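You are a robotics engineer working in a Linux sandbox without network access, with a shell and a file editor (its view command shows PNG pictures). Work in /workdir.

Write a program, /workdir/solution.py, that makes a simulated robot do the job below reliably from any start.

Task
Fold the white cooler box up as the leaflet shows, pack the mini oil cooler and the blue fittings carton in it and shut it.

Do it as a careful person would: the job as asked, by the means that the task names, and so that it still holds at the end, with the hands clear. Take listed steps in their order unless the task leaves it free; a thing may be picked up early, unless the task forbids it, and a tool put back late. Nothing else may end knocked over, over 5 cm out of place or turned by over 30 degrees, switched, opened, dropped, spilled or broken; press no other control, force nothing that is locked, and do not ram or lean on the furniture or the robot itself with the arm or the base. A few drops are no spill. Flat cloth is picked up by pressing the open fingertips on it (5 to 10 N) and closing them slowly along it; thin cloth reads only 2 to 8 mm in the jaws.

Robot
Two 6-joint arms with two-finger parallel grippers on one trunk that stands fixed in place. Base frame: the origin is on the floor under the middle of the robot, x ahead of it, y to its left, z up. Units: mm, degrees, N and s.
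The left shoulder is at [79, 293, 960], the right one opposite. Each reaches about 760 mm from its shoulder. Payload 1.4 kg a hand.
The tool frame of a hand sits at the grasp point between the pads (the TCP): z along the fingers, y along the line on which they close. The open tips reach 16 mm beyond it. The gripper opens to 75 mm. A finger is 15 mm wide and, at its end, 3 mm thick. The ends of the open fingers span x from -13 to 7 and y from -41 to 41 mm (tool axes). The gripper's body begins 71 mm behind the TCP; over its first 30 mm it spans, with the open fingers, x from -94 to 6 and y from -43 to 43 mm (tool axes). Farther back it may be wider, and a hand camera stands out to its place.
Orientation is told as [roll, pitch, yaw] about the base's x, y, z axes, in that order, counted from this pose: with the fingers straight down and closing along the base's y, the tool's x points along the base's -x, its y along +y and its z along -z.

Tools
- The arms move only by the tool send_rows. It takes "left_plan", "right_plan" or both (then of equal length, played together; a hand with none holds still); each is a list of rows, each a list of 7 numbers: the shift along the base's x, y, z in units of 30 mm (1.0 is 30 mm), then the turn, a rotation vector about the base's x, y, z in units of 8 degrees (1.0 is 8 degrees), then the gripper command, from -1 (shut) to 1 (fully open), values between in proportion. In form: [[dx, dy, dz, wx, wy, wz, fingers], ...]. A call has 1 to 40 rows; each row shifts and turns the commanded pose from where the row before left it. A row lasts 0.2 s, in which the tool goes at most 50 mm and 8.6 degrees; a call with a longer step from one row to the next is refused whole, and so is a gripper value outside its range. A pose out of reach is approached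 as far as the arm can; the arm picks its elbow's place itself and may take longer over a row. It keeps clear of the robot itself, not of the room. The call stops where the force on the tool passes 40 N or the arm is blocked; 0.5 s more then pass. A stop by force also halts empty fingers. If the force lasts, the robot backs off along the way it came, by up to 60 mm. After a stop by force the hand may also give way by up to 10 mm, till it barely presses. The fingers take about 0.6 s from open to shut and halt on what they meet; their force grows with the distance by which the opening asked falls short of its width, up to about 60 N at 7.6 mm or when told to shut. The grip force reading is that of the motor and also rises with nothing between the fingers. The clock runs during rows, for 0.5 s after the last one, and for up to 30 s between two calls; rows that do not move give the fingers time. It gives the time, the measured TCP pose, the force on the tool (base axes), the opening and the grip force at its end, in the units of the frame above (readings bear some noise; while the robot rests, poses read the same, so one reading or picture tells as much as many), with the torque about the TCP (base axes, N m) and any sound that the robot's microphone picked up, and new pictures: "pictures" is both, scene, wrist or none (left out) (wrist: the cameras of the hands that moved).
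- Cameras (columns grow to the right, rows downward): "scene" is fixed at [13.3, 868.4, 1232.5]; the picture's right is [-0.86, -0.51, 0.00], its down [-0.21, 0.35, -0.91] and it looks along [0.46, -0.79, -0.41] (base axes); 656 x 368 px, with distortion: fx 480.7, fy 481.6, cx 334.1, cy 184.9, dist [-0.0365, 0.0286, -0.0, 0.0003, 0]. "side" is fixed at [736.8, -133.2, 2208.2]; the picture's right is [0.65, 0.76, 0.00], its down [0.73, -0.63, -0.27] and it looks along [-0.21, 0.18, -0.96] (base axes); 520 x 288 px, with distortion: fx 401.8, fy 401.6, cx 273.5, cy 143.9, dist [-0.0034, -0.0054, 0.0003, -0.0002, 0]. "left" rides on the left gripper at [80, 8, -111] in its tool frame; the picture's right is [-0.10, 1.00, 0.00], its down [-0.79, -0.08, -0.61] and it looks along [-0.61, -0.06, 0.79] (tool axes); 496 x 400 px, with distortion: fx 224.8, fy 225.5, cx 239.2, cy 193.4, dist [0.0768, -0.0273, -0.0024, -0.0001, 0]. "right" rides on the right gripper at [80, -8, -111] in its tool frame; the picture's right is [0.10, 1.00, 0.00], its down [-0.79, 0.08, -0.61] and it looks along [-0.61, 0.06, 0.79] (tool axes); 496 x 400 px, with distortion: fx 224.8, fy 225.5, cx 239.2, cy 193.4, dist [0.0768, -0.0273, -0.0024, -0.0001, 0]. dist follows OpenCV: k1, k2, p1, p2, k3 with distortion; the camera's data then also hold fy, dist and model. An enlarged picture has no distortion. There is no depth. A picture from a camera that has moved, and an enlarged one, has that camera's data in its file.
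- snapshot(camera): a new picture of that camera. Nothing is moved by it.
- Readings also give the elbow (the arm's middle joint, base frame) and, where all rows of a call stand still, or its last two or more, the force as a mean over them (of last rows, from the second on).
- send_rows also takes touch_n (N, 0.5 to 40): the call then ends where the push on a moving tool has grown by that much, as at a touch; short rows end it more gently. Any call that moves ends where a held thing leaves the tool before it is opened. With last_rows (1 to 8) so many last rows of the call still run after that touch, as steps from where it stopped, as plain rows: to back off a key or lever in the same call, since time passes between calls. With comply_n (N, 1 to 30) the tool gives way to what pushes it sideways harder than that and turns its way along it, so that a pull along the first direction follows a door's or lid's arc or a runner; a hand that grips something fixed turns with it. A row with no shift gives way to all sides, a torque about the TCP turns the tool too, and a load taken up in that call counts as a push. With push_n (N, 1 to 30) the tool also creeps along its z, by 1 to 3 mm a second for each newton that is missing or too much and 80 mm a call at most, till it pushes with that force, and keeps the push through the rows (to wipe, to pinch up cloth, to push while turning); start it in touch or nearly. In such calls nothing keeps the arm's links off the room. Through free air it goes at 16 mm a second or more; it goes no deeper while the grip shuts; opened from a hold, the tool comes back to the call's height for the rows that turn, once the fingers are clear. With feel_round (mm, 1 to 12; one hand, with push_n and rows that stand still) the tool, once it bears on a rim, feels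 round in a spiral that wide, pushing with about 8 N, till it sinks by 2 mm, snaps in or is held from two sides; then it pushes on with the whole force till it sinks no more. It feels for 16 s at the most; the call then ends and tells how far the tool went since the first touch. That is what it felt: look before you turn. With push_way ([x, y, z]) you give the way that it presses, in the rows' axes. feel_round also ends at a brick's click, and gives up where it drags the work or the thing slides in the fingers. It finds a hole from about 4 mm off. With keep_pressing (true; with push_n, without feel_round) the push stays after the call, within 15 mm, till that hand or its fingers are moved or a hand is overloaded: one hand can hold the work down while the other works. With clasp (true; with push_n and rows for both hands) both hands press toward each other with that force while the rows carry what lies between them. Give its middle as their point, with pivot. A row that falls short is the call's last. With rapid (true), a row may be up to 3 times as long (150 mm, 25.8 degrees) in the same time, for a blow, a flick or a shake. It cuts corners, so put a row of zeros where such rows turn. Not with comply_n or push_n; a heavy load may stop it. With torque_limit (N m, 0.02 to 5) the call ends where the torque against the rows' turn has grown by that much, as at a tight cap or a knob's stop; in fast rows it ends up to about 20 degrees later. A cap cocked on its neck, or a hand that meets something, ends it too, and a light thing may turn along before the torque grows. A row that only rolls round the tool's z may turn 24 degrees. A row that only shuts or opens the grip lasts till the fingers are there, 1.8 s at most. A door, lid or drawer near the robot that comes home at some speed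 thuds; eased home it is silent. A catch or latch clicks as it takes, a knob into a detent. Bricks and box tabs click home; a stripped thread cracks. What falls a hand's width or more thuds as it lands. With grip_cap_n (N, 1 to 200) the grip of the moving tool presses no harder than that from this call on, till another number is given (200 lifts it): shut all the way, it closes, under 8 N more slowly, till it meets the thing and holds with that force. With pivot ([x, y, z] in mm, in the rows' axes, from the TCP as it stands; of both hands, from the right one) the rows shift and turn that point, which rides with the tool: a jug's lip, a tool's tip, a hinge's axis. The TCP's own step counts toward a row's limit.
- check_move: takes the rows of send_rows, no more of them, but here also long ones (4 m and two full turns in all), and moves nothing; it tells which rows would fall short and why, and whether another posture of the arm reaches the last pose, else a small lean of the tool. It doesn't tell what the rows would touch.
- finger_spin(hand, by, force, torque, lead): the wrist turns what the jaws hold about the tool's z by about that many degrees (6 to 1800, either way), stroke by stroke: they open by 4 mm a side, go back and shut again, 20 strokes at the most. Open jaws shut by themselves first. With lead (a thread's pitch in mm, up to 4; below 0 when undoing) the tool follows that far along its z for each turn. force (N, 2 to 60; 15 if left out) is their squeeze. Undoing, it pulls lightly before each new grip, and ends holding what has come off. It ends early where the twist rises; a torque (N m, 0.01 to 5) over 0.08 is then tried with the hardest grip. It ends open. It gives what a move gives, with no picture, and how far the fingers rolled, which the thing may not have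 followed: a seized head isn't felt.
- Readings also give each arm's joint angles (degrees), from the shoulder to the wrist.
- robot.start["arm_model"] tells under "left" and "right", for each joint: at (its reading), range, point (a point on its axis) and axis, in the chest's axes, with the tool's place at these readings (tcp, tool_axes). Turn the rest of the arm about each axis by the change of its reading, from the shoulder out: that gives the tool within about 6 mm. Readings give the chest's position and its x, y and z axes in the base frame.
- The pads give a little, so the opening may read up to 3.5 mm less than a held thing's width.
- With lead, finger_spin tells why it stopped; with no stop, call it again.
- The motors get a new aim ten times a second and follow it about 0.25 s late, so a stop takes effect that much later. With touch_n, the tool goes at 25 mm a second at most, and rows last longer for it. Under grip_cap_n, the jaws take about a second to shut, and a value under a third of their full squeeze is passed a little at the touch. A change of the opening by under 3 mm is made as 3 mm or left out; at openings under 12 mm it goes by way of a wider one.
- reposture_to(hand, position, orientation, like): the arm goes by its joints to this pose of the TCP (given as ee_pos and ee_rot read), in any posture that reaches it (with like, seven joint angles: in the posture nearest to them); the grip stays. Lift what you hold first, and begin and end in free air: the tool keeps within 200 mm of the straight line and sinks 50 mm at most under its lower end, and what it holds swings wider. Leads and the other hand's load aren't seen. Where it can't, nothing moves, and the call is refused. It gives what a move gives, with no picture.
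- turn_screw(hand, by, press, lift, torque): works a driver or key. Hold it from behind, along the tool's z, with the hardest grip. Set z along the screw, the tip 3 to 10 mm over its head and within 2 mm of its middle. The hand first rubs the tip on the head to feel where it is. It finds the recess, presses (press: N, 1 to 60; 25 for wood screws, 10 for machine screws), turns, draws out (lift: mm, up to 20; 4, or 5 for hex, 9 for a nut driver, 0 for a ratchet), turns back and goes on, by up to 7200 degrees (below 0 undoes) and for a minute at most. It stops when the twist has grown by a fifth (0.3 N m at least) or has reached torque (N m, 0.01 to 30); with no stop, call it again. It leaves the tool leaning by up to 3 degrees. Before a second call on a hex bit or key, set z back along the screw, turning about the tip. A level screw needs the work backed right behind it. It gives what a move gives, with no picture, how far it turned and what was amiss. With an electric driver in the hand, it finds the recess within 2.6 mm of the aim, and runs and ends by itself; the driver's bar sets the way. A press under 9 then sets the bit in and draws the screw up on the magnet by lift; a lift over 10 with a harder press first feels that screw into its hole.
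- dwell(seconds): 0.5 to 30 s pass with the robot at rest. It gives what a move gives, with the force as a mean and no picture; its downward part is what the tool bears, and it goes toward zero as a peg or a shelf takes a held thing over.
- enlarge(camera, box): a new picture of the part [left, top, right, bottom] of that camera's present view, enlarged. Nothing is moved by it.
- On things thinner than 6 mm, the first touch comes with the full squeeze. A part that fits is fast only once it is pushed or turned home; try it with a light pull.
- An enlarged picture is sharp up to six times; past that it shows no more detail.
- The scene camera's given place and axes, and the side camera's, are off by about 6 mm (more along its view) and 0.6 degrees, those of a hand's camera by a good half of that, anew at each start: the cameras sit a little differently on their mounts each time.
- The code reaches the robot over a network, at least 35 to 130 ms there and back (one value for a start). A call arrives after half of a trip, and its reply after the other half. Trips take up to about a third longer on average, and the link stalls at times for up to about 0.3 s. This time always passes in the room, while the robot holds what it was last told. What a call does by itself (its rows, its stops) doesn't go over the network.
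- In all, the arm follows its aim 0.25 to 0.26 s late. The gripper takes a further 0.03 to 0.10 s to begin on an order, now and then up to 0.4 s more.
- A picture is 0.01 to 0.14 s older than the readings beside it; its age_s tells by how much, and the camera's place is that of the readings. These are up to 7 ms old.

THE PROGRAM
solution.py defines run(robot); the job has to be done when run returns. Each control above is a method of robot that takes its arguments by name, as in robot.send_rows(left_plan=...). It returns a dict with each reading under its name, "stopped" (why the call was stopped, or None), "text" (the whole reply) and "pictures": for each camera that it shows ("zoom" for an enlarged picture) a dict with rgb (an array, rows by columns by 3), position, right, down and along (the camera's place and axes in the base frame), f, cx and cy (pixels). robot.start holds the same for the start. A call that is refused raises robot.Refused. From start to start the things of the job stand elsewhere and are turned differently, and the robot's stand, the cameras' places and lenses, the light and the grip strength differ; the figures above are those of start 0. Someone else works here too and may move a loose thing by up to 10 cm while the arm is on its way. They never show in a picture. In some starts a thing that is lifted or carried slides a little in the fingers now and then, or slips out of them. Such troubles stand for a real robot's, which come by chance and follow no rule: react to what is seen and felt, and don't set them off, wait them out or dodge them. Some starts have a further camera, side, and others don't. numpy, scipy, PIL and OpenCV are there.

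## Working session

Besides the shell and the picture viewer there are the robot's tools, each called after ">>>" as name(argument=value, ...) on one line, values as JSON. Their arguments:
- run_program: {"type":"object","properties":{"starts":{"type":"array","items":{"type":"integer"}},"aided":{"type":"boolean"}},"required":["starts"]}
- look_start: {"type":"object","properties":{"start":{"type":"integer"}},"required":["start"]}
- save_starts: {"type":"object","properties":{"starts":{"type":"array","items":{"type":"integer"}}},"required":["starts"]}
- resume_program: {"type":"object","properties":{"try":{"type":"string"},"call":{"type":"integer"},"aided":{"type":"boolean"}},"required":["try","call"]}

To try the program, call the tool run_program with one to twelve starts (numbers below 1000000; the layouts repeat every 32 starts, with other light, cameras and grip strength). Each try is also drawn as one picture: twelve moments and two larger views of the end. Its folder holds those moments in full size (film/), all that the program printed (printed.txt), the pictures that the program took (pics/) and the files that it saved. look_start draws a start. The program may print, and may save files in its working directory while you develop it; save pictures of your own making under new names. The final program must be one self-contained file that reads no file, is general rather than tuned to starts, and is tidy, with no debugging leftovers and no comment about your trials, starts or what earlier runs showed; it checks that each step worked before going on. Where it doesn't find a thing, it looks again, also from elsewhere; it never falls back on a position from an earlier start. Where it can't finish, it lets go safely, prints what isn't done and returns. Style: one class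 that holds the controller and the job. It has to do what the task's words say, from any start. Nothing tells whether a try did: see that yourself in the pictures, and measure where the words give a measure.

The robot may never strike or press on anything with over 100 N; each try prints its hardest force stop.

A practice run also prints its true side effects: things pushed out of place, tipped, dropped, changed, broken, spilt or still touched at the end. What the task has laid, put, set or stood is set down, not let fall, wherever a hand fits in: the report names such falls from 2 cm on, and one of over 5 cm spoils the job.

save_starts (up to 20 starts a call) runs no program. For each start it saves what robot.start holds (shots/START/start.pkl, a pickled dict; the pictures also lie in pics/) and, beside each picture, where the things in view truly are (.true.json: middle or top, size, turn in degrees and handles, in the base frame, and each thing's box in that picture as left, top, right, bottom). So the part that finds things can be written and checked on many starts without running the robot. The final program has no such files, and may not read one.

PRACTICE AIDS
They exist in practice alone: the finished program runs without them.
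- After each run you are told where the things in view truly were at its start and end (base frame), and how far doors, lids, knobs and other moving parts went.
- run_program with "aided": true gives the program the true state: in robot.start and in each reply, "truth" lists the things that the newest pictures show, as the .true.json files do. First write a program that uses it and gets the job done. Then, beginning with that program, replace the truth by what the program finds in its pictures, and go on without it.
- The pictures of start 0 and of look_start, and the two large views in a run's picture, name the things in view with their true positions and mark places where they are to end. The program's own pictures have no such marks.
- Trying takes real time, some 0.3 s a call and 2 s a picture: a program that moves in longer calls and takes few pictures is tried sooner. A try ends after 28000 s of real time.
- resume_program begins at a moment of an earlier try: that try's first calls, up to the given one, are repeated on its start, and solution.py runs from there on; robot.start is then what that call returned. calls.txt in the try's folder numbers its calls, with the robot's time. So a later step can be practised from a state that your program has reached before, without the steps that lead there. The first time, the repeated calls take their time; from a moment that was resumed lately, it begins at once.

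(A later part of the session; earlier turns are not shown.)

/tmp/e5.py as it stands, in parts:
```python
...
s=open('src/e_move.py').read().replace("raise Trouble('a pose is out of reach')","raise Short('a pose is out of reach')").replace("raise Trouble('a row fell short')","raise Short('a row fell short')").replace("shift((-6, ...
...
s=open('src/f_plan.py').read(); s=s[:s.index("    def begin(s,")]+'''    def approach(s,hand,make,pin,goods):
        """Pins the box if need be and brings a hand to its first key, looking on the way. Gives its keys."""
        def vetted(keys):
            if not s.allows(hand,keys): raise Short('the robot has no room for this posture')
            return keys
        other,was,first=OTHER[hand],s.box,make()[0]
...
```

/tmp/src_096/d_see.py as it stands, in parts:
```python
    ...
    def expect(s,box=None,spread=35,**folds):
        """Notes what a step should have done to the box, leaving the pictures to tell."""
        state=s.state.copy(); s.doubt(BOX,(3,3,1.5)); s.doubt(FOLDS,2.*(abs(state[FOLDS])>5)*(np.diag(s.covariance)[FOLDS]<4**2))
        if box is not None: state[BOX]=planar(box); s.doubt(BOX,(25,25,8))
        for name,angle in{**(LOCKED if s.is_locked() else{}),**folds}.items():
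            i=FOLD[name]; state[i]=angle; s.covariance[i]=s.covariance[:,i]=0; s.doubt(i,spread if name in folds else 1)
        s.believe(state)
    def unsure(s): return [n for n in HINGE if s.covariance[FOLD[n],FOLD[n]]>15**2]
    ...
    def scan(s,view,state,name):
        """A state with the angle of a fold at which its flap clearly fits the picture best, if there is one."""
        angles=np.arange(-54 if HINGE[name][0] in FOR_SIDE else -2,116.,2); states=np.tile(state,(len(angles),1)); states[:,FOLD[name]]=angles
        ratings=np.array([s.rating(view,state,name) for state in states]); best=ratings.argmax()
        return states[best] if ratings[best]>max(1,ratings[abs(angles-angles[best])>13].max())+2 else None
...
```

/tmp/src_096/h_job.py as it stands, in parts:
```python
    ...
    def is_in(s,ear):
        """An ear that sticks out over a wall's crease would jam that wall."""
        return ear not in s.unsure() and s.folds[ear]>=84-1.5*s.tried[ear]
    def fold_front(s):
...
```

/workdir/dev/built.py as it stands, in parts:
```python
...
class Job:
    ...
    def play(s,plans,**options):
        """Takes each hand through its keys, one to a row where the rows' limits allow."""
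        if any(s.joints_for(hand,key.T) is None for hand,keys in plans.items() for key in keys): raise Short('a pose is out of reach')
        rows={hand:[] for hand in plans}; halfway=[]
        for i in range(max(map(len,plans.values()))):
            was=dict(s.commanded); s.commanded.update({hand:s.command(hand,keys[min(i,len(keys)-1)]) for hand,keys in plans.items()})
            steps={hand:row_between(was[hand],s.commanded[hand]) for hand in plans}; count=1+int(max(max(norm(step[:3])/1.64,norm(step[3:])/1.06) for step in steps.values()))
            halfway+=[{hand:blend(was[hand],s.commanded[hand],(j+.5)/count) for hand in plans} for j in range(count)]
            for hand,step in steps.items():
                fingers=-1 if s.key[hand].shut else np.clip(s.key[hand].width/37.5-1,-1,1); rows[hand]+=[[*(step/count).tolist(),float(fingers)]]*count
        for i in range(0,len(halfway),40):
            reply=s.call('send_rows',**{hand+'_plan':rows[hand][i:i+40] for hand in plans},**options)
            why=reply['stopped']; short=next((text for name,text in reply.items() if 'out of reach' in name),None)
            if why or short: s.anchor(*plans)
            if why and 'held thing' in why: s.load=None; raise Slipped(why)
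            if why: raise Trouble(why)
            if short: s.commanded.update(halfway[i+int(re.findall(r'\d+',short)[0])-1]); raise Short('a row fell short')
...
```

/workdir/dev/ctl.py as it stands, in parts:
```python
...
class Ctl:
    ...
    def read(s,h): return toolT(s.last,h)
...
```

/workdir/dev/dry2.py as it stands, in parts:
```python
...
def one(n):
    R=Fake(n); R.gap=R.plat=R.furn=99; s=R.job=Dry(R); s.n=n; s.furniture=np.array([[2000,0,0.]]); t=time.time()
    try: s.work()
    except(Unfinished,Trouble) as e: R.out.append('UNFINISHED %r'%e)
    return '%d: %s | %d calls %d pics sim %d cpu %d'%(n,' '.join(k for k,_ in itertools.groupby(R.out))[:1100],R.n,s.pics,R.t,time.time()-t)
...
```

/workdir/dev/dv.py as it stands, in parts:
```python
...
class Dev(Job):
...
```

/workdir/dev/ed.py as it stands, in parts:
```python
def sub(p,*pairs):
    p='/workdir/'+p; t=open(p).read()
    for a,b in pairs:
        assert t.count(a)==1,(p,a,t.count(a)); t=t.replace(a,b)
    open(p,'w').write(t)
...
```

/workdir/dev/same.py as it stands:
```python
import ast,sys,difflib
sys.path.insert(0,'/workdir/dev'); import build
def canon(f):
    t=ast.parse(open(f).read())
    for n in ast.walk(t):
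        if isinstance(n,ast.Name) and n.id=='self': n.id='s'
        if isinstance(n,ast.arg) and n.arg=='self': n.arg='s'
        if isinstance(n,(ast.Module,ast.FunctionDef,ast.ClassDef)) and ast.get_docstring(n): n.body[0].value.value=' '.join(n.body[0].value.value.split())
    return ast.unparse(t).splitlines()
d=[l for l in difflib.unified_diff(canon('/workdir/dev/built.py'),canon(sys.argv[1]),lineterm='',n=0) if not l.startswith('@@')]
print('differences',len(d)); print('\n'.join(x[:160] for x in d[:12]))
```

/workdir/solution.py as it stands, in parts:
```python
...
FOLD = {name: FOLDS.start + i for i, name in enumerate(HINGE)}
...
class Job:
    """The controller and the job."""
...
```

```bash
cd /workdir; sed -n 1,400p runs/097_start1040/calls.txt | awk '$2>370 && $2<520' | tr '\n' ';' | sed 's/send_rows/S/g; s/ s / /g' | cut -c1-2500; echo; ls runs/097_start1040/pics | grep png | tr '\n' ' ' | cut -c1-3200; cat runs/097_start1040/pics/100_*.json | cut -c1-600
```

```text
243 375.7 S;244 375.8 snapshot;245 376.1 snapshot;246 386.9 S;247 387.0 snapshot;248 387.3 snapshot;249 387.9 check_move;250 388.9 S;251 389.8 S;252 390.6 S;253 392.7 S;254 393.5 S;255 393.6 snapshot;256 394.1 check_move;257 394.9 S;258 396.2 S;259 397.9 S;260 402.6 S;261 407.3 dwell;262 410.8 S;263 412.5 S;264 412.6 snapshot;265 412.9 snapshot;266 425.5 S;267 425.6 snapshot;268 425.9 snapshot;269 427.6 check_move;270 436.4 S;271 436.5 snapshot;272 436.8 snapshot;273 437.4 check_move;274 438.4 S;275 439.2 S;276 441.3 S;277 442.1 S;278 442.3 snapshot;279 442.7 check_move;280 443.5 S;281 444.4 S;282 445.2 S;283 446.5 S;284 448.1 S;285 452.9 S;286 457.5 dwell;287 461.1 S;288 462.8 S;289 462.9 snapshot;290 463.1 snapshot;291 475.3 S;292 475.4 snapshot;293 475.6 snapshot;294 476.2 check_move;295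 477.3 S;296 478.1 S;297 478.9 S;298 481.0 S;299 481.9 S;300 482.0 snapshot;301 482.4 check_move;302 483.2 S;303 484.4 S;304 486.1 S;305 492.5 S;306 497.1 dwell;307 500.6 S;308 502.3 S;309 502.4 snapshot;310 502.6 snapshot;311 511.6 S;312 511.8 snapshot;313 512.0 snapshot;314 512.6 check_move;315 513.6 S;316 514.5 S;317 515.3 S;318 517.4 S;319 518.2 S;320 519.1 S;321 519.9 S;

000_left.png 000_right.png 000_scene.png 000_side.png 002_zoom.png 003_zoom.png 004_zoom.png 005_zoom.png 006_left.png 007_right.png 010_zoom.png 011_zoom.png 012_zoom.png 013_zoom.png 014_left.png 015_right.png 018_left.png 019_right.png 021_left.png 022_right.png 025_left.png 026_right.png 032_left.png 033_right.png 036_left.png 037_right.png 040_left.png 041_right.png 047_left.png 048_right.png 051_left.png 056_left.png 064_left.png 067_left.png 072_left.png 091_left.png 093_right.png 099_right.png 114_right.png 117_left.png 118_right.png 124_left.png 125_right.png 127_left.png 133_left.png 148_left.png 151_left.png 155_left.png 165_left.png 167_left.png 172_left.png 181_left.png 184_left.png 185_right.png 187_left.png 192_left.png 206_left.png 208_right.png 209_right.png 212_right.png 213_right.png 215_right.png 220_right.png 236_right.png 238_right.png 244_right.png 260_right.png 262_right.png 267_right.png 276_right.png 278_left.png 279_right.png 282_left.png 283_right.png 290_right.png 300_left.png 301_right.png 303_left.png 304_right.png 308_left.png 309_right.png 315_right.png 327_left.png 328_right.png 330_right.png 331_left.png 338_left.png 348_left.png 349_right.png 351_right.png 353_left.png 362_left.png 374_left.png 375_right.png 377_right.png 381_right.png 391_right.png 393_right.png 399_right.png 408_right.png 410_left.png 411_right.png 420_right.png 428_left.png 429_right.png 431_left.png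 432_right.png 441_right.png 458_left.png 459_right.png 460_left.png 462_right.png 464_left.png 465_right.png 467_left.png 468_right.png 470_left.png 471_right.png 473_left.png 474_right.png 476_left.png 477_right.png 485_right.png 506_left.png 507_right.png 508_left.png 510_right.png 512_left.png 513_right.png 515_left.png 516_right.png 518_left.png 519_right.png 521_left.png 522_right.png 524_left.png 525_right.png 534_right.png 554_left.png 555_right.png 556_left.png 557_right.png 560_left.png 561_right.png 563_left.png 564_right.png 566_left.png 567_right.png 569_left.png 570_right.png 572_left.png 573_right.png 581_right.png 603_left.png 604_right.png 605_left.png 606_right.png 608_left.png 609_right.png 611_left.png 612_right.png 615_left.png 616_right.png 618_left.png 619_right.png 621_left.png 622_right.png 631_right.png 656_left.png 657_right.png 658_left.png 659_right.png 661_left.png 662_right.png 677_left.png 682_left.png 691_left.png 693_left.png 694_right.png 704_right.png 723_left.png 724_right.png 725_left.png 726_right.png 728_left.png 729_right.png 739_right.png 751_left.png 752_right.png 753_left.png 754_right.png 756_left.png 757_right.png 759_left.png 760_right.png 762_left.png 763_right.png 765_left.png 766_right.png 768_left.png 769_right.png 777_right.png 797_left.png 798_right.png 799_left.png 800_right.png 802_left.png 803_right.png 805_left.png 806_right.png 815_right.png 834_left.png 835_right.png 836_left.png 837_right.png 839_left.png 840_right.png 845_right.png 854_left.png 855_right.png 856_left.png 857_right.png 859_left.png 860_right.png 862_left.png 863_right.png 865_left.png 866_right.png 868_left.png 869_right.png cat: 'runs/097_start1040/pics/100_*.json': No such file or directory
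```

```bash
cd /workdir; awk '$2>320 && $2<378' runs/097_start1040/calls.txt | tr '\n' ';' | sed 's/send_rows/S/g; s/ s / /g' | cut -c1-1200; python3 - <<'E'
import cv2,numpy as np,json
P='runs/097_start1040/pics/'
names='262_right 267_right 276_right 278_left 279_right 282_left 283_right 290_right 300_left 301_right 303_left 304_right'.split()
ims=[]
for n in names:
    im=cv2.imread(P+n+'.png'); cv2.putText(im,n,(5,20),0,.7,(0,255,255),2); ims.append(cv2.resize(im,(397,320)))
cv2.imwrite('/tmp/m.png',np.vstack([np.hstack(ims[i:i+4]) for i in(0,4,8)]))
print(open(P+'290_right.json').read()[:500])
E
```

```text
203 320.2 S;204 321.0 S;205 321.2 snapshot;206 326.0 S;207 326.1 snapshot;208 327.9 check_move;209 328.7 S;210 329.5 S;211 330.4 S;212 330.5 snapshot;213 331.5 check_move;214 332.3 S;215 333.1 S;216 334.0 S;217 335.4 S;218 338.3 S;219 339.5 S;220 341.8 S;221 342.6 S;222 343.6 S;223 344.4 S;224 346.8 S;225 348.6 S;226 349.5 S;227 349.6 snapshot;228 352.7 S;229 352.8 snapshot;230 354.0 check_move;231 354.9 S;232 355.7 S;233 356.5 S;234 356.7 snapshot;235 357.9 check_move;236 358.7 S;237 360.1 S;238 366.7 S;239 367.5 S;240 369.1 S;241 369.9 S;242 370.0 snapshot;243 375.7 S;244 375.8 snapshot;245 376.1 snapshot;
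{"position": [236.8, -36.2, 948.3], "right": [0.8801, 0.467, 0.085], "down": [0.4074, -0.8351, 0.3698], "along": [0.2437, -0.2908, -0.9253], "f": 224.8, "cx": 239.2, "cy": 193.4, "fy": 225.5, "dist": [0.0768, -0.0273, -0.0024, -0.0001, 0], "model": "radial", "age_s": 0.015}
```

View /tmp/m.png

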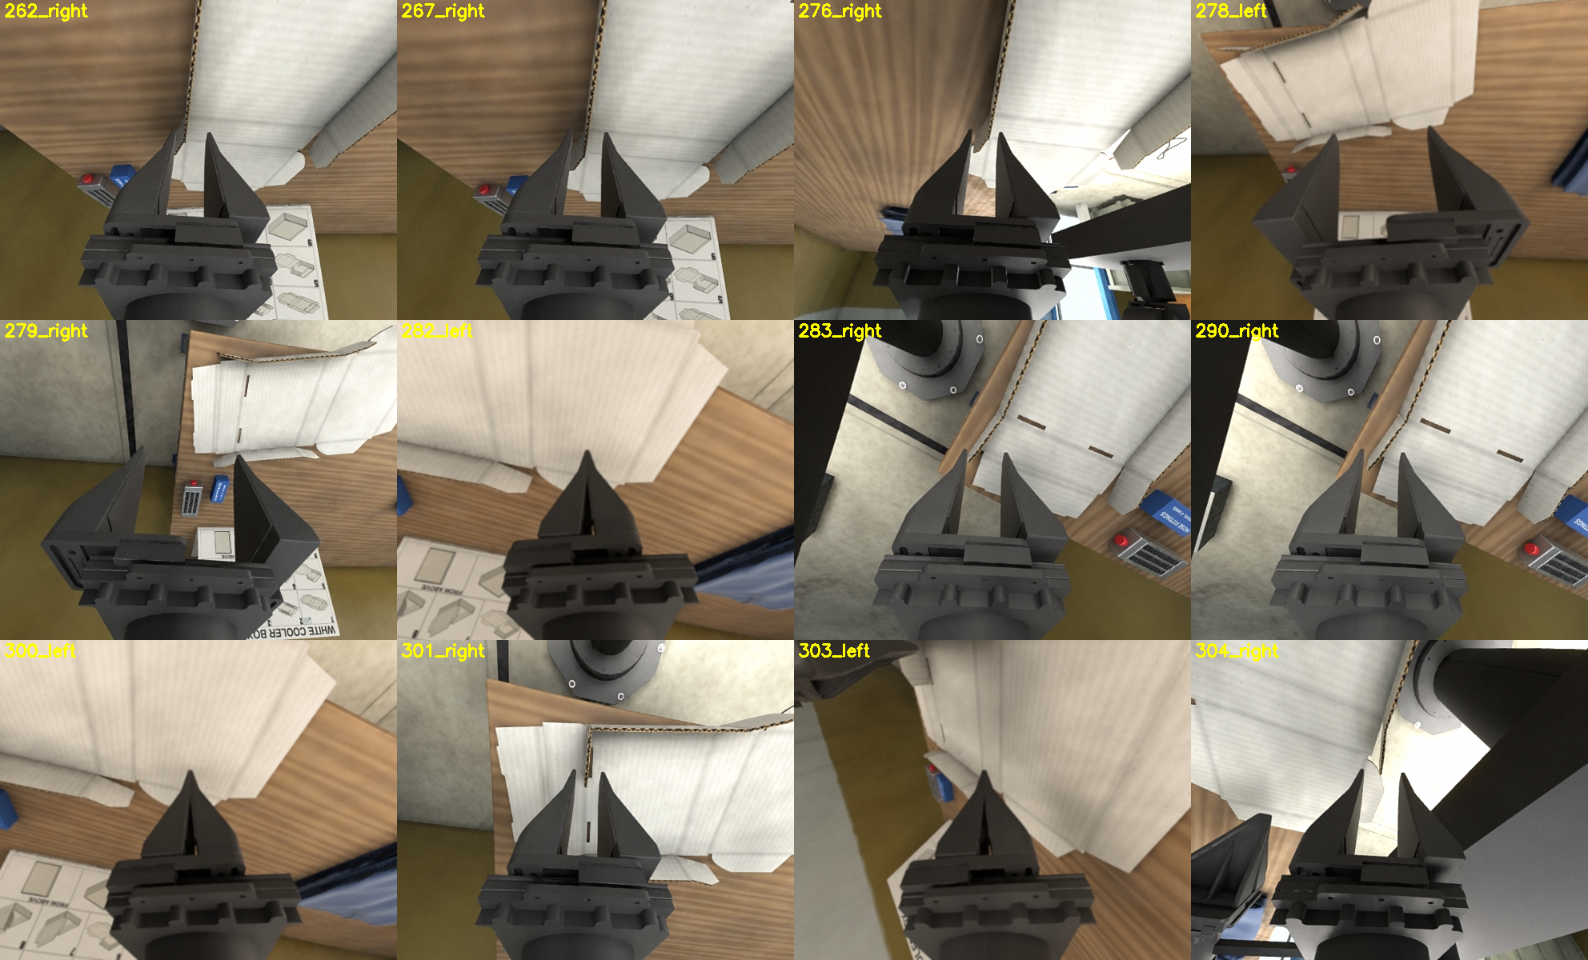

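```bash
cd /workdir; grep -n "def scan" -A16 src/d_see.py | cut -c1-260; sed -n 36,60p src/g_steps.py | cut -c1-260; grep -n "RANGE\|LIMITS\|SWING" src/*.py | cut -c1-220; sed -n 1,9p src/d_see.py | cut -c1-250; grep -n "def accept" -A6 src/d_see.py | cut -c1-250; grep -n "def carry(" -A10 src/g_steps.py | cut -c1-260
```

```text
104:    def scan(s,view,state,name):
105-        """A state with the angle of a fold at which its flap clearly fits the picture best, if there is one."""
106-        angles=np.arange(-54 if HINGE[name][0] in FOR_SIDE else -2,116.,2); states=np.tile(state,(len(angles),1)); states[:,FOLD[name]]=angles
107-        ratings=np.array([s.rating(view,state,name) for state in states]); best=ratings.argmax()
108-        return states[best] if ratings[best]>max(1,ratings[abs(angles-angles[best])>13].max())+2 else None
109-    def cover(s,view,state):
110-        """By how many the pixels of card within the box's silhouette outnumber the others."""
111-        mask=np.zeros(view.seen.shape,'u1')
112-        for frame,name in zip(s.frames(view,state),PANELS): fill(mask,project(view.camera,at(frame,CORNERS[name])))
113-        return view.votes['card'][mask>0].sum()
114-    def decide(s,views,outcomes):
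115-        """Expects that one of these sets of folds which best fits the pictures. The last one is the likeliest."""
116-        def suppose(folds): s.covariance=covariance.copy(); s.believe(state); s.expect(spread=7,**folds)
117-        def roughly(folds): suppose(folds); return sum(s.cover(view,s.state) for view in views)
118-        def closely(folds):
119-            suppose(folds); fits=[(view,s.align(view,s.state,s.unsure(),(14,10,7,4,2.5))[0]) for view in views]
120-            merit=sum(s.rating(*fit)+s.cover(*fit)/60 for fit in fits)+5*(folds is outcomes[-1])
        return [*entry,*(key(angle,force=press) for angle in np.linspace(first,far-4,3)[1:]),key(last,force=-PRESS[name]*UP,lag=last-far,rows=5),
                key(far-8,force=press,rows=3),key(rest,force=press),key(rest,20,rows=2),key(rest,20,back=30)]
    def pinches(s,make,name,**more):
        options=variants(make,name,along=spread(.05,SPAN[name]),tilt=spread(.2,12,22,30,37),spin=EITHER,skew={15:0,28:2.6},**more)
        return options,[n for n in HINGE if name in chain(n) or n in chain(name)]
    def turns(s,name): return s.pinches(s.turn_keys,name)
    def turn(s,name):
        hand,keys=s.begin(*s.turns(name)); over=OVERBEND[name]; s.expect(**{name:.64*over-7}); s.move(hand,keys[1]); s.move(hand,*keys[2:5],grip_cap_n=50)
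        if s.width(hand)<1: raise Trouble('the flap is not in the fingers')
        s.move(hand,keys[5],grip_cap_n=50 if over<150 else 14); s.expect(spread=20,**{ear:-11 for ear in HINGE if HINGE[ear][0]==name})
        s.call('dwell',seconds=HOLD[name]); s.move(hand,keys[6],grip_cap_n=14)
        if s.width(hand)>4.4: raise Trouble('the fingers have caught on more than the flap')
        s.move(hand,keys[7]); s.move(hand,*keys[8:],grip_cap_n=200)
    def hoist_keys(s,name,top,**posture):
        """The front wall is drawn up by the inner wall."""
        entry,first,key=s.pinch_keys(name,**posture); start,ahead=s.folds['FW'],s.folds['WT']+s.folds['IW']; rest=.62*top-7
        def up(front):
            cos,sin=cos_sin(front); return key(max(first,front+ahead+3),force=s.box_way(0,sin,cos)*3.5,front=front,rows=3)
        return [*entry,*map(up,np.linspace(start,top,4)[1:]),key(rest+ahead,front=rest,rows=3),key(rest+ahead,20,front=rest,rows=2),key(rest+ahead,20,back=32,front=rest)]
    def base_pins(s,swept): return partial(s.pins_on,[(0,30),(40,30),(-40,30),(0,10)],22,swept)
    def hoists(s): return *s.pinches(s.hoist_keys,'WT',top={88:0,75:4}),s.base_pins([cloud({'FW':88,'WT':25},['IW'])])
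    def hoist(s):
        hand,keys=s.begin(*s.hoists()); s.expect(FW=45); s.move(hand,keys[1]); s.move(hand,*keys[2:6],grip_cap_n=50)
        if s.width(hand)<1: raise Trouble('the flap is not in the fingers')
        s.call('dwell',seconds=3); s.move(hand,*keys[6:],grip_cap_n=40)

    # ---- Seeing: one Kalman filter holds the arms' and cameras' errors, the box's pose and its folds

    def believe(s,state):
        box=lying(*state[BOX]); s.goods.update({name:box@inv(s.box)@T for name,T in s.goods.items() if s.boxed(name)})
        s.state=state; s.box=box; s.folds=dict(zip(HINGE,state[FOLDS]))
    def doubt(s,entries,amount):
        entries=np.arange(len(DOUBT))[entries]; s.covariance[entries,entries]+=np.square(amount)
    def expect(s,box=None,spread=35,**folds):
74:    def accept(s,state,covariance):
75-        state[SHAKE]=covariance[SHAKE]=covariance[:,SHAKE]=0; s.covariance=covariance; s.doubt(SHAKE,DOUBT[SHAKE]); s.doubt(CAMERAS,DRIFT*DOUBT[CAMERAS]); s.believe(state)
76-    def align(s,view,state,hidden,reaches):
77-        """Draws the model's edges onto the picture's; gives the result and the share of edges that were met."""
78-        panels=np.array([not set(chain(n))&set(hidden) for n in PANELS])
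79-        for reach in reaches:
80-            index,points,pixels,normals=s.features(view,state,panels)
143:    def carry(s,goal):
144-        hand,keys=s.begin(*s.carries(goal)); s.move(hand,keys[1]); s.expect(goal)
145-        s.move(hand,*keys[2:7],grip_cap_n=30); s.settle(hand,3,1); s.move(hand,*keys[7:],grip_cap_n=200)
146-    def slides(s,hand,goal,press=12.5):
147-        """For each spot of the flat blank by which a hand can slide it to a goal: (cost, spot, keys, spheres)."""
148-        obstacles=s.obstacles()
149-        for spot in whole([(115,0),(115,-95),(115,92),(105,195),(50,-145),(45,267),(55,94)]):
150-            if abs(spot[0])>110 and s.folds['RS' if spot[0]>0 else 'LS']>5: continue
151-            points=np.array([at(between(s.box,goal,t),(*spot,1.5)) for t in np.linspace(0,1,5)])
152-            for lean in(12,24,36,48):
153-                keys=[pressing(point,leaning(hand,point,lean,-45*SIDE[hand]),press*(.56*way/(norm(way)+.7)-UP),rows=3) for point,way in zip(points,np.gradient(points,axis=0))]
```

```bash
cd /workdir; python3 - <<'E'
import cv2,numpy as np,json
P='runs/097_start1040/pics/'
names='165_left 167_left 172_left 181_left 184_left 185_right 187_left 192_left 206_left 208_right 209_right 212_right 213_right 215_right 236_right 238_right'.split()
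ims=[]
for n in names:
    im=cv2.imread(P+n+'.png'); cv2.putText(im,n,(5,20),0,.7,(0,255,255),2); ims.append(cv2.resize(im,(372,300)))
cv2.imwrite('/tmp/m.png',np.vstack([np.hstack(ims[i:i+4]) for i in(0,4,8,12)]))
E
```

```text
(no output)
```

View /tmp/m.png

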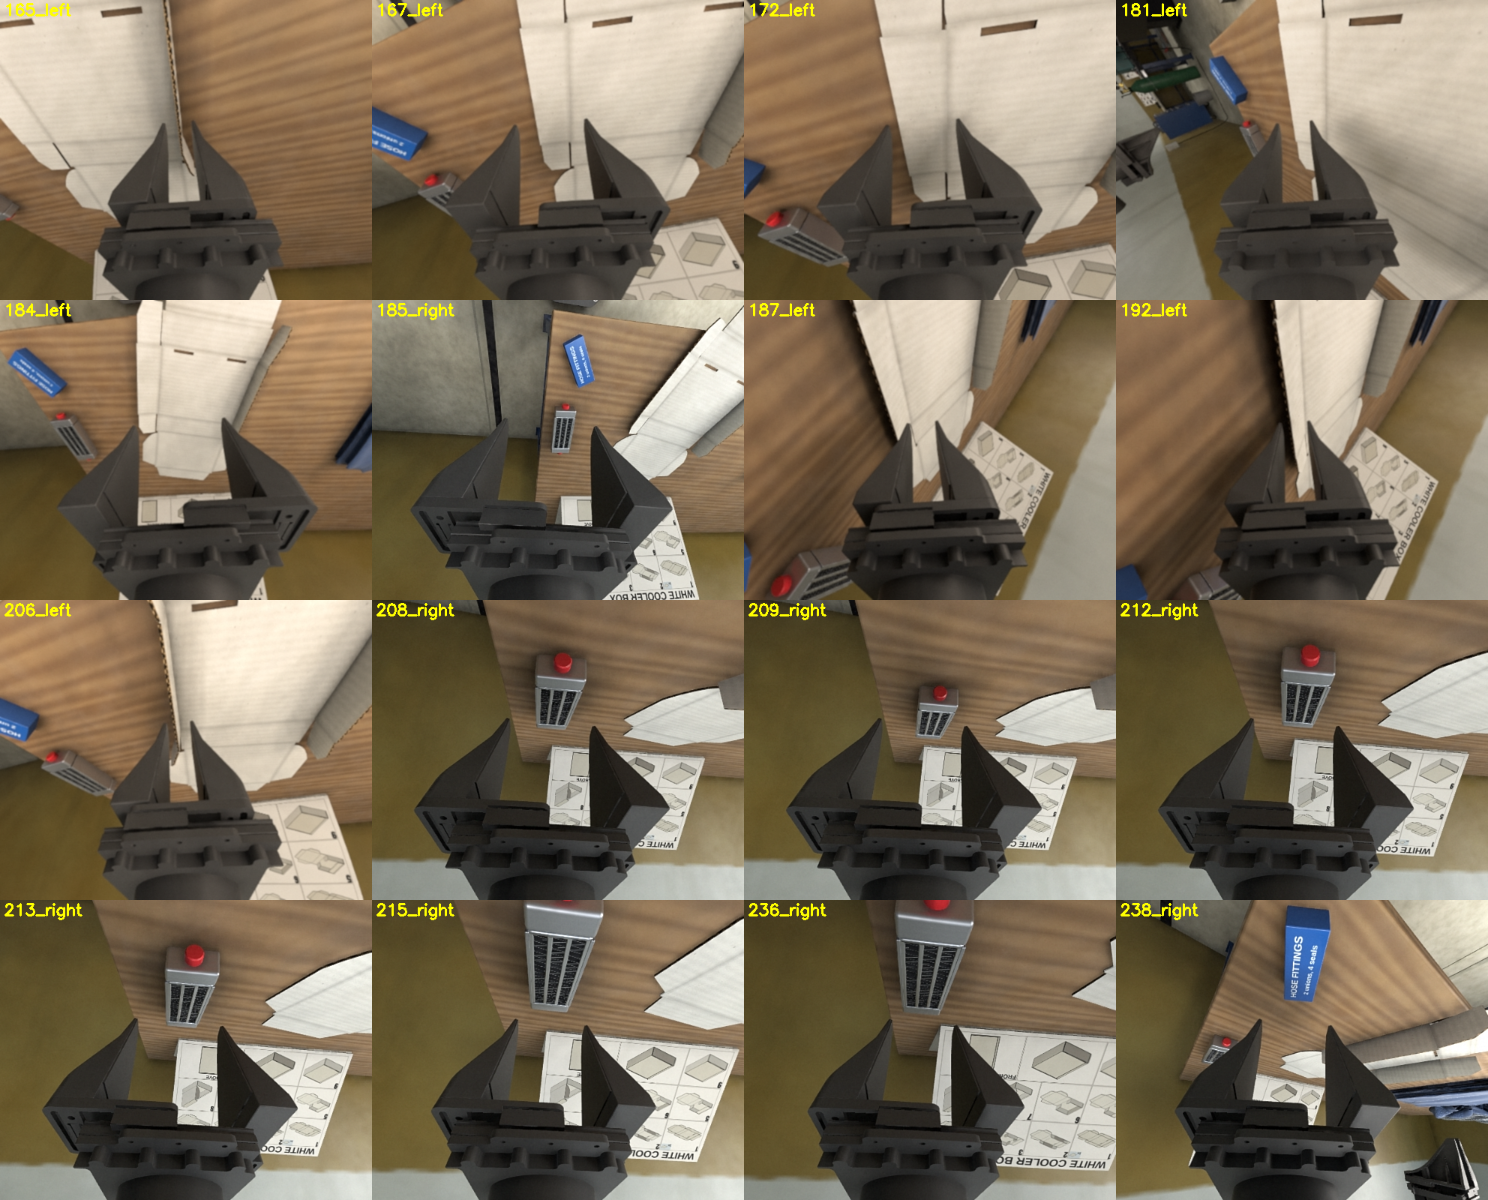

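```bash
cd /workdir; grep -no "expect([^)]*spread[^)]*)" src/*.py; grep -n "s.tried\[name\]\|tried\[ear\]" src/*.py | cut -c1-120; python3 - <<'E'
import sys; sys.path.insert(0,'dev')
from ed import *
sub('src/d_see.py',('''"""A state with the angle of a fold at which its flap clearly fits the picture best, if there is one."""''','''"""A state with the angle of a fold at which its flap clearly fits the picture best, if there is one and it is credible."""'''),
("""        return states[best] if ratings[best]>max(1,""","""        credible=abs(angles[best]-s.folds[name])<4*np.sqrt(s.covariance[FOLD[name],FOLD[name]])
        return states[best] if credible and ratings[best]>max(1,"""))
sub('src/h_job.py',('''"""An ear that sticks out over a wall's crease would jam that wall."""
        return ear not in s.unsure() and''','''"""An ear has to have been turned and be seen to stay in: one that sticks out would jam the wall."""
        return s.tried[ear]>0 and ear not in s.unsure() and'''))
E
python3 dev/build.py; python3 dev/fmt.py /workdir/solution.py && python3 dev/same.py /workdir/solution.py; diff /tmp/final_097.py solution.py; time python3 dev/dry3.py 095_start31:121 095_start28 | cut -c1-700
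```

```text
src/d_see.py:9:expect(s,box=None,spread=35,**folds)
src/d_see.py:116:expect(spread=7,**folds)
src/g_steps.py:22:expect(spread=5,IW=max(6,s.folds['IW'])
src/g_steps.py:45:expect(spread=20,**{ear:-11 for ear in HINGE if HINGE[ear][0]==name})
src/g_steps.py:117:expect(spread=7,FW=50,WT=38,IW=10)
src/g_steps.py:260:expect(spread=5,BW=90,LID=60)
src/g_steps.py:266:expect(spread=6,BW=86,LID=67,TK=76)
src/g_steps.py:77:        s.expect(**{name:85}); s.tried[name]+=1; s.move(hand,*keys[3:8]); s.call('dwell',seconds=4); s
src/h_job.py:114:        return ear not in s.unsure() and s.folds[ear]>=84-1.5*s.tried[ear]
2311 lines, widest 120
differences 0

961c961,963
<         """A state with the angle of a fold at which its flap clearly fits the picture best, if there is one."""
---
>         """A state with the angle of a fold at which its flap clearly fits the picture best, if there is one and it is
>         credible.
>         """
967c969,971
<         return states[best] if ratings[best] > max(1, ratings[abs(angles - angles[best]) > 13].max()) + 2 else None
---
>         credible = abs(angles[best] - self.folds[name]) < 4 * np.sqrt(self.covariance[FOLD[name], FOLD[name]])
>         return (states[best] if credible and ratings[best] > max(1, ratings[abs(angles - angles[best]) > 13].max()) + 2
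>                 else None)
2216,2217c2220,2221
<         """An ear that sticks out over a wall's crease would jam that wall."""
<         return ear not in self.unsure() and self.folds[ear] >= 84 - 1.5 * self.tried[ear]
---
>         """An ear has to have been turned and be seen to stay in: one that sticks out would jam the wall."""
>         return self.tried[ear] > 0 and ear not in self.unsure() and (self.folds[ear] >= 84 - 1.5 * self.tried[ear])
095_start31: >(380, 215, -105) >(365, 150, -90) >(352, 35, 9) shiftbl:L2 to(355,470,30) carry:R3 earRF:R0 earLF:R4 earLB:R0 earRB:L0 nipWT:R2 hoistWT:R4 roll:R1 seat:L0 NOROOM-shift['mini oil cooler'] dragmi:R1 shiftmi:R0 to(348,62,9) shiftbl:L0 to(336,6,9) >(528, 70, 54) carry:L1 nipRW:L0 turnRW:L6 nipLW:L0 turnLW:L3 nipTK:L3 turnTK:L6 >(410, 50, 10) carry:R0 liftTK:L0 push:L0 tuck:R1 stop:L0 | 246 calls sim 570 cpu 59
095_start28: >(380, 215, -105) >(365, 150, -90) slide nipLS:L0 turnLS:L0 >(380, 215, -105) carry:L0 nipRS:L0 turnRS:L2 >(352, 35, 9) shiftmi:R0 to(490,-220,0) shiftbl:R0 to(310,-220,0) carry:R2 earRF:R0 earLF:R4 earLB:R4 earRB:L0 nipWT:R2 hoistWT:R4 roll:R1 seat:L0 shiftmi:R0 to(348,62,9) shiftbl:R0 to(336,6,9) >(528, 70, 54) carry:L1 nipRW:L0 turnRW:L6 nipLW:L0 turnLW:L3 nipTK:L3 turnTK:L4 >(410, 50, 10) carry:R0 liftTK:L0 push:L0 tuck:R1 stop:L0 | 301 calls sim 725 cpu 56
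real	1m1.932s
user	1m53.562s
sys	0m0.393s
```

```bash
cd /workdir; python3 - <<'E'
import sys; sys.path.insert(0,'dev')
from ed import *
sub('src/d_see.py',('''"""A state with the angle of a fold at which its flap clearly fits the picture best, if there is one and it is credible."""''','''"""A state with a credible angle of a fold at which its flap clearly fits the picture best, if there is one."""'''),
("""        return states[best] if credible and ratings[best]>max(1,ratings[abs(angles-angles[best])>13].max())+2 else None""",
"""        clear=ratings[best]>max(1,ratings[abs(angles-angles[best])>13].max())+2
        return states[best] if credible and clear else None"""))
E
python3 dev/build.py; python3 dev/fmt.py /workdir/solution.py && python3 dev/same.py /workdir/solution.py; diff /tmp/final_097.py solution.py; cp solution.py /tmp/final_098.py
python3 - <<'E'
import sys,pickle; sys.path.insert(0,'/workdir/dev')
from dv import *
s=Dev(None,('095_start31',121)); s.robot=None
print(s.unsure(), {n:round(float(np.sqrt(s.covariance[FOLD[n],FOLD[n]])),1) for n in('RF','RB','LF','LB')})
s.rating=lambda view,state,name: 10*np.exp(-((state[FOLD[name]]-view)/4)**2)
s.expect(spread=20,RF=-11)
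for peak in(-30,-10,40,88): r=Job.scan(s,peak,s.state,'RF'); print('unturned',peak,None if r is None else r[FOLD['RF']])
s.expect(RF=85)
for peak in(-50,-10,40,88): r=Job.scan(s,peak,s.state,'RF'); print('turned',peak,None if r is None else r[FOLD['RF']])
E
```

```text
2309 lines, widest 120
differences 0

961c961
<         """A state with the angle of a fold at which its flap clearly fits the picture best, if there is one."""
---
>         """A state with a credible angle of a fold at which its flap clearly fits the picture best, if there is one."""
967c967,969
<         return states[best] if ratings[best] > max(1, ratings[abs(angles - angles[best]) > 13].max()) + 2 else None
---
>         credible = abs(angles[best] - self.folds[name]) < 4 * np.sqrt(self.covariance[FOLD[name], FOLD[name]])
>         clear = ratings[best] > max(1, ratings[abs(angles - angles[best]) > 13].max()) + 2
>         return states[best] if credible and clear else None
2216,2217c2218,2219
<         """An ear that sticks out over a wall's crease would jam that wall."""
<         return ear not in self.unsure() and self.folds[ear] >= 84 - 1.5 * self.tried[ear]
---
>         """An ear has to have been turned and be seen to stay in: one that sticks out would jam the wall."""
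>         return self.tried[ear] > 0 and ear not in self.unsure() and (self.folds[ear] >= 84 - 1.5 * self.tried[ear])
['RF', 'LF'] {'RF': 20.0, 'RB': 1.3, 'LF': 20.0, 'LB': 0.6}
unturned -30 -30.0
unturned -10 -10.0
unturned 40 40.0
unturned 88 None
turned -50 -50.0
turned -10 -10.0
turned 40 40.0
turned 88 88.0
```

>>> run_program(starts=[1040,2048,2051,2054,2056,2060,2064,2065,2067,2070,2071,2077])

```text
start 1040: the program ran to its end; ended at 1041 s after 681 calls; force stops 0; side effects: none; picture: runs/098_start1040/film.png
truly, at the start (base frame, mm): white cooler box middle [476.0, 266.0, 741.0], turned -44.0 degrees; mini oil cooler middle [638.0, 54.0, 753.0], turned 161.0 degrees; white cooler box inside top [477.0, 267.0, 743.0], turned -44.0 degrees; blue fittings carton middle [484.0, -6.0, 753.0], turned 121.0 degrees; white cooler box left front ear middle [327.0, 276.0, 741.0], turned to -0.0 degrees (shut 90.0, open 0.0); white cooler box wall top middle [392.0, 179.0, 741.0], turned to -0.0 degrees (shut 90.0, open 0.0); white cooler box inner wall middle [375.0, 161.0, 741.0], turned to 0.0 degrees (shut 90.0, open 0.0); white cooler box front wall middle [410.0, 198.0, 741.0], turned to -0.0 degrees (shut 90.0, open 0.0); white cooler box left side middle [394.0, 345.0, 741.0], turned to 0.0 degrees (shut 90.0, open 0.0); white cooler box right front ear middle [491.0, 117.0, 741.0], turned to -0.0 degrees (shut 90.0, open 0.0); white cooler box left back ear middle [459.0, 412.0, 741.0], turned to 0.0 degrees (shut 90.0, open 0.0); white cooler box back wall middle [542.0, 333.0, 741.0], turned to -0.0 degrees (shut 90.0, open 0.0); white cooler box right side middle [558.0, 186.0, 741.0], turned to 0.0 degrees (shut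 90.0, open 0.0); white cooler box right back ear middle [623.0, 254.0, 741.0], turned to 0.0 degrees (shut 90.0, open 0.0); white cooler box left lid wing middle [531.0, 472.0, 741.0], turned to 0.0 degrees (shut 90.0, open 0.0); white cooler box lid middle [604.0, 397.0, 741.0], turned to 0.0 degrees (shut 90.0, open 0.0)
truly, at the end (base frame, mm): white cooler box middle [414.0, 21.0, 741.0], turned 11.0 degrees; mini oil cooler middle [406.0, 46.0, 756.0], turned -170.0 degrees; white cooler box inside top [414.0, 22.0, 743.0], turned 11.0 degrees; blue fittings carton middle [395.0, -12.0, 756.0], turned -169.0 degrees; white cooler box left back ear middle [336.0, 76.0, 764.0], turned to 89.4 degrees (shut 90.0, open 0.0); white cooler box back wall middle [401.0, 92.0, 764.0], turned to 87.4 degrees (shut 90.0, open 0.0); white cooler box wall top middle [427.0, -47.0, 786.0], turned to 93.4 degrees (shut 90.0, open 0.0); white cooler box lid middle [413.0, 27.0, 783.0], turned to 95.4 degrees (shut 90.0, open 0.0); white cooler box left lid wing middle [327.0, 9.0, 766.0], turned to 87.6 degrees (shut 90.0, open 0.0); white cooler box right back ear middle [466.0, 100.0, 764.0], turned to 89.4 degrees (shut 90.0, open 0.0); white cooler box front wall middle [427.0, -50.0, 764.0], turned to 89.4 degrees (shut 90.0, open 0.0); white cooler box inner wall middle [426.0, -43.0, 764.0], turned to 85.7 degrees (shut 90.0, open 0.0); white cooler box left side middle [324.0, 4.0, 764.0], turned to 89.7 degrees (shut 90.0, open 0.0); white cooler box lid flap middle [425.0, -39.0, 762.0], turned to 84.1 degrees (shut 90.0, open 0.0); white cooler box right front ear middle [489.0, -35.0, 764.0], turned to 89.6 degrees (shut 90.0, open 0.0); white cooler box right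 lid wing middle [497.0, 41.0, 766.0], turned to 94.3 degrees (shut 90.0, open 0.0)
truly, parts that move: white cooler box left front ear turns from 90 (shut) to 0 (open) degrees: -0 at the start, -20.2 to 151.3 on the way, 89.6 at the end; white cooler box wall top turns from 90 (shut) to 0 (open) degrees: -0 at the start, -0.1 to 98.1 on the way, 93.4 at the end; white cooler box inner wall turns from 90 (shut) to 0 (open) degrees: 0 at the start, -1.2 to 109.6 on the way, 85.7 at the end; white cooler box front wall turns from 90 (shut) to 0 (open) degrees: -0 at the start, -0.3 to 90.7 on the way, 89.4 at the end; white cooler box left side turns from 90 (shut) to 0 (open) degrees: 0 at the start, 0 to 145 on the way, 89.7 at the end; white cooler box right front ear turns from 90 (shut) to 0 (open) degrees: -0 at the start, -24 to 148 on the way, 89.6 at the end; white cooler box left back ear turns from 90 (shut) to 0 (open) degrees: 0 at the start, -20.6 to 151.3 on the way, 89.4 at the end; white cooler box back wall turns from 90 (shut) to 0 (open) degrees: -0 at the start, -1.4 to 90.6 on the way, 87.4 at the end

start 2048: the program ran to its end; ended at 800 s after 516 calls; force stops 0; side effects: parcel fittings on the floor; parcel fittings was dropped, not set down; blue fittings carton was let fall 72 cm into its place; picture: runs/098_start2048/film.png
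truly, at the start (base frame, mm): white cooler box middle [494.0, 169.0, 741.0], turned -20.0 degrees; mini oil cooler middle [511.0, -96.0, 753.0], turned -24.0 degrees; white cooler box inside top [494.0, 171.0, 743.0], turned -20.0 degrees; blue fittings carton middle [360.0, -95.0, 753.0], turned -100.0 degrees; white cooler box left side middle [387.0, 209.0, 741.0], turned to 0.0 degrees (shut 90.0, open 0.0); white cooler box left front ear middle [353.0, 118.0, 741.0], turned to -0.0 degrees (shut 90.0, open 0.0); white cooler box left back ear middle [419.0, 296.0, 741.0], turned to 0.0 degrees (shut 90.0, open 0.0); white cooler box front wall middle [461.0, 81.0, 741.0], turned to -0.0 degrees (shut 90.0, open 0.0); white cooler box wall top middle [452.0, 56.0, 741.0], turned to -0.0 degrees (shut 90.0, open 0.0); white cooler box inner wall middle [443.0, 33.0, 741.0], turned to 0.0 degrees (shut 90.0, open 0.0); white cooler box back wall middle [526.0, 258.0, 741.0], turned to -0.0 degrees (shut 90.0, open 0.0); white cooler box left lid wing middle [461.0, 380.0, 741.0], turned to 0.0 degrees (shut 90.0, open 0.0); white cooler box right side middle [601.0, 130.0, 741.0], turned to 0.0 degrees (shut 90.0, open 0.0); white cooler box right front ear middle [567.0, 39.0, 741.0], turned to -0.0 degrees (shut 90.0, open 0.0); white cooler box lid middle [557.0, 341.0, 741.0], turned to 0.0 degrees (shut 90.0, open 0.0); white cooler box right back ear middle [633.0, 218.0, 741.0], turned to 0.0 degrees (shut 90.0, open 0.0)
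truly, at the end (base frame, mm): white cooler box middle [362.0, 18.0, 741.0], turned 10.0 degrees; mini oil cooler middle [358.0, 41.0, 756.0], turned 10.0 degrees; white cooler box inside top [362.0, 19.0, 743.0], turned 10.0 degrees; blue fittings carton middle [394.0, -398.0, 15.0], turned 97.0 degrees; white cooler box lid flap middle [315.0, 281.0, 742.0], turned to 0.1 degrees (shut 90.0, open 0.0); white cooler box right lid wing middle [432.0, 219.0, 742.0], turned to 0.2 degrees (shut 90.0, open 0.0); white cooler box lid middle [330.0, 198.0, 742.0], turned to 0.0 degrees (shut 90.0, open 0.0); white cooler box right back ear middle [415.0, 98.0, 764.0], turned to 85.3 degrees (shut 90.0, open 0.0); white cooler box left lid wing middle [227.0, 183.0, 742.0], turned to 0.1 degrees (shut 90.0, open 0.0); white cooler box back wall middle [345.0, 111.0, 741.0], turned to 0.0 degrees (shut 90.0, open 0.0); white cooler box wall top middle [374.0, -50.0, 787.0], turned to 82.8 degrees (shut 90.0, open 0.0); white cooler box front wall middle [374.0, -53.0, 764.0], turned to 89.4 degrees (shut 90.0, open 0.0); white cooler box left front ear middle [313.0, -60.0, 763.0], turned to 89.6 degrees (shut 90.0, open 0.0); white cooler box inner wall middle [373.0, -46.0, 765.0], turned to 96.2 degrees (shut 90.0, open 0.0); white cooler box left back ear middle [285.0, 75.0, 763.0], turned to 86.6 degrees (shut 90.0, open 0.0); white cooler box right front ear middle [436.0, -39.0, 764.0], turned to 89.6 degrees (shut 90.0, open 0.0)
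truly, parts that move: white cooler box left side turns from 90 (shut) to 0 (open) degrees: 0 at the start, 0 to 161.2 on the way, 91.7 at the end; white cooler box left front ear turns from 90 (shut) to 0 (open) degrees: -0 at the start, -73.8 to 151.4 on the way, 89.6 at the end; white cooler box left back ear turns from 90 (shut) to 0 (open) degrees: 0 at the start, -74.3 to 151.5 on the way, 86.6 at the end; white cooler box front wall turns from 90 (shut) to 0 (open) degrees: -0 at the start, -0.9 to 90.6 on the way, 89.4 at the end; white cooler box wall top turns from 90 (shut) to 0 (open) degrees: -0 at the start, -0 to 97.8 on the way, 82.8 at the end; white cooler box inner wall turns from 90 (shut) to 0 (open) degrees: 0 at the start, 0 to 109.5 on the way, 96.2 at the end; white cooler box back wall turns from 90 (shut) to 0 (open) degrees: -0 at the start, -0.6 to 0.9 on the way, 0 at the end; white cooler box left lid wing turns from 90 (shut) to 0 (open) degrees: 0 at the start, -0.1 to 0.1 on the way, 0.1 at the end
Not done: could not find the blue fittings carton

start 2051: the program ran to its end; ended at 926 s after 622 calls; force stops 0; side effects: none; picture: runs/098_start2051/film.png
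truly, at the start (base frame, mm): white cooler box middle [465.0, 88.0, 741.0], turned -75.0 degrees; mini oil cooler middle [471.0, -151.0, 753.0], turned 165.0 degrees; white cooler box inside top [466.0, 88.0, 743.0], turned -75.0 degrees; blue fittings carton middle [305.0, -159.0, 753.0], turned -102.0 degrees; white cooler box right front ear middle [402.0, -48.0, 741.0], turned to -0.0 degrees (shut 90.0, open 0.0); white cooler box right side middle [495.0, -22.0, 741.0], turned to 0.0 degrees (shut 90.0, open 0.0); white cooler box inner wall middle [324.0, 49.0, 741.0], turned to 0.0 degrees (shut 90.0, open 0.0); white cooler box wall top middle [349.0, 56.0, 741.0], turned to -0.0 degrees (shut 90.0, open 0.0); white cooler box front wall middle [374.0, 63.0, 741.0], turned to -0.0 degrees (shut 90.0, open 0.0); folded blue t-shirt middle [482.0, 566.0, 769.0], turned -89.0 degrees; folded blue t-shirt middle [490.0, 557.0, 749.0], turned -91.0 degrees; white cooler box right back ear middle [585.0, 3.0, 741.0], turned to 0.0 degrees (shut 90.0, open 0.0); white cooler box left front ear middle [341.0, 172.0, 741.0], turned to -0.0 degrees (shut 90.0, open 0.0); white cooler box left side middle [434.0, 198.0, 741.0], turned to 0.0 degrees (shut 90.0, open 0.0); white cooler box back wall middle [555.0, 113.0, 741.0], turned to -0.0 degrees (shut 90.0, open 0.0); white cooler box left back ear middle [525.0, 222.0, 741.0], turned to 0.0 degrees (shut 90.0, open 0.0)
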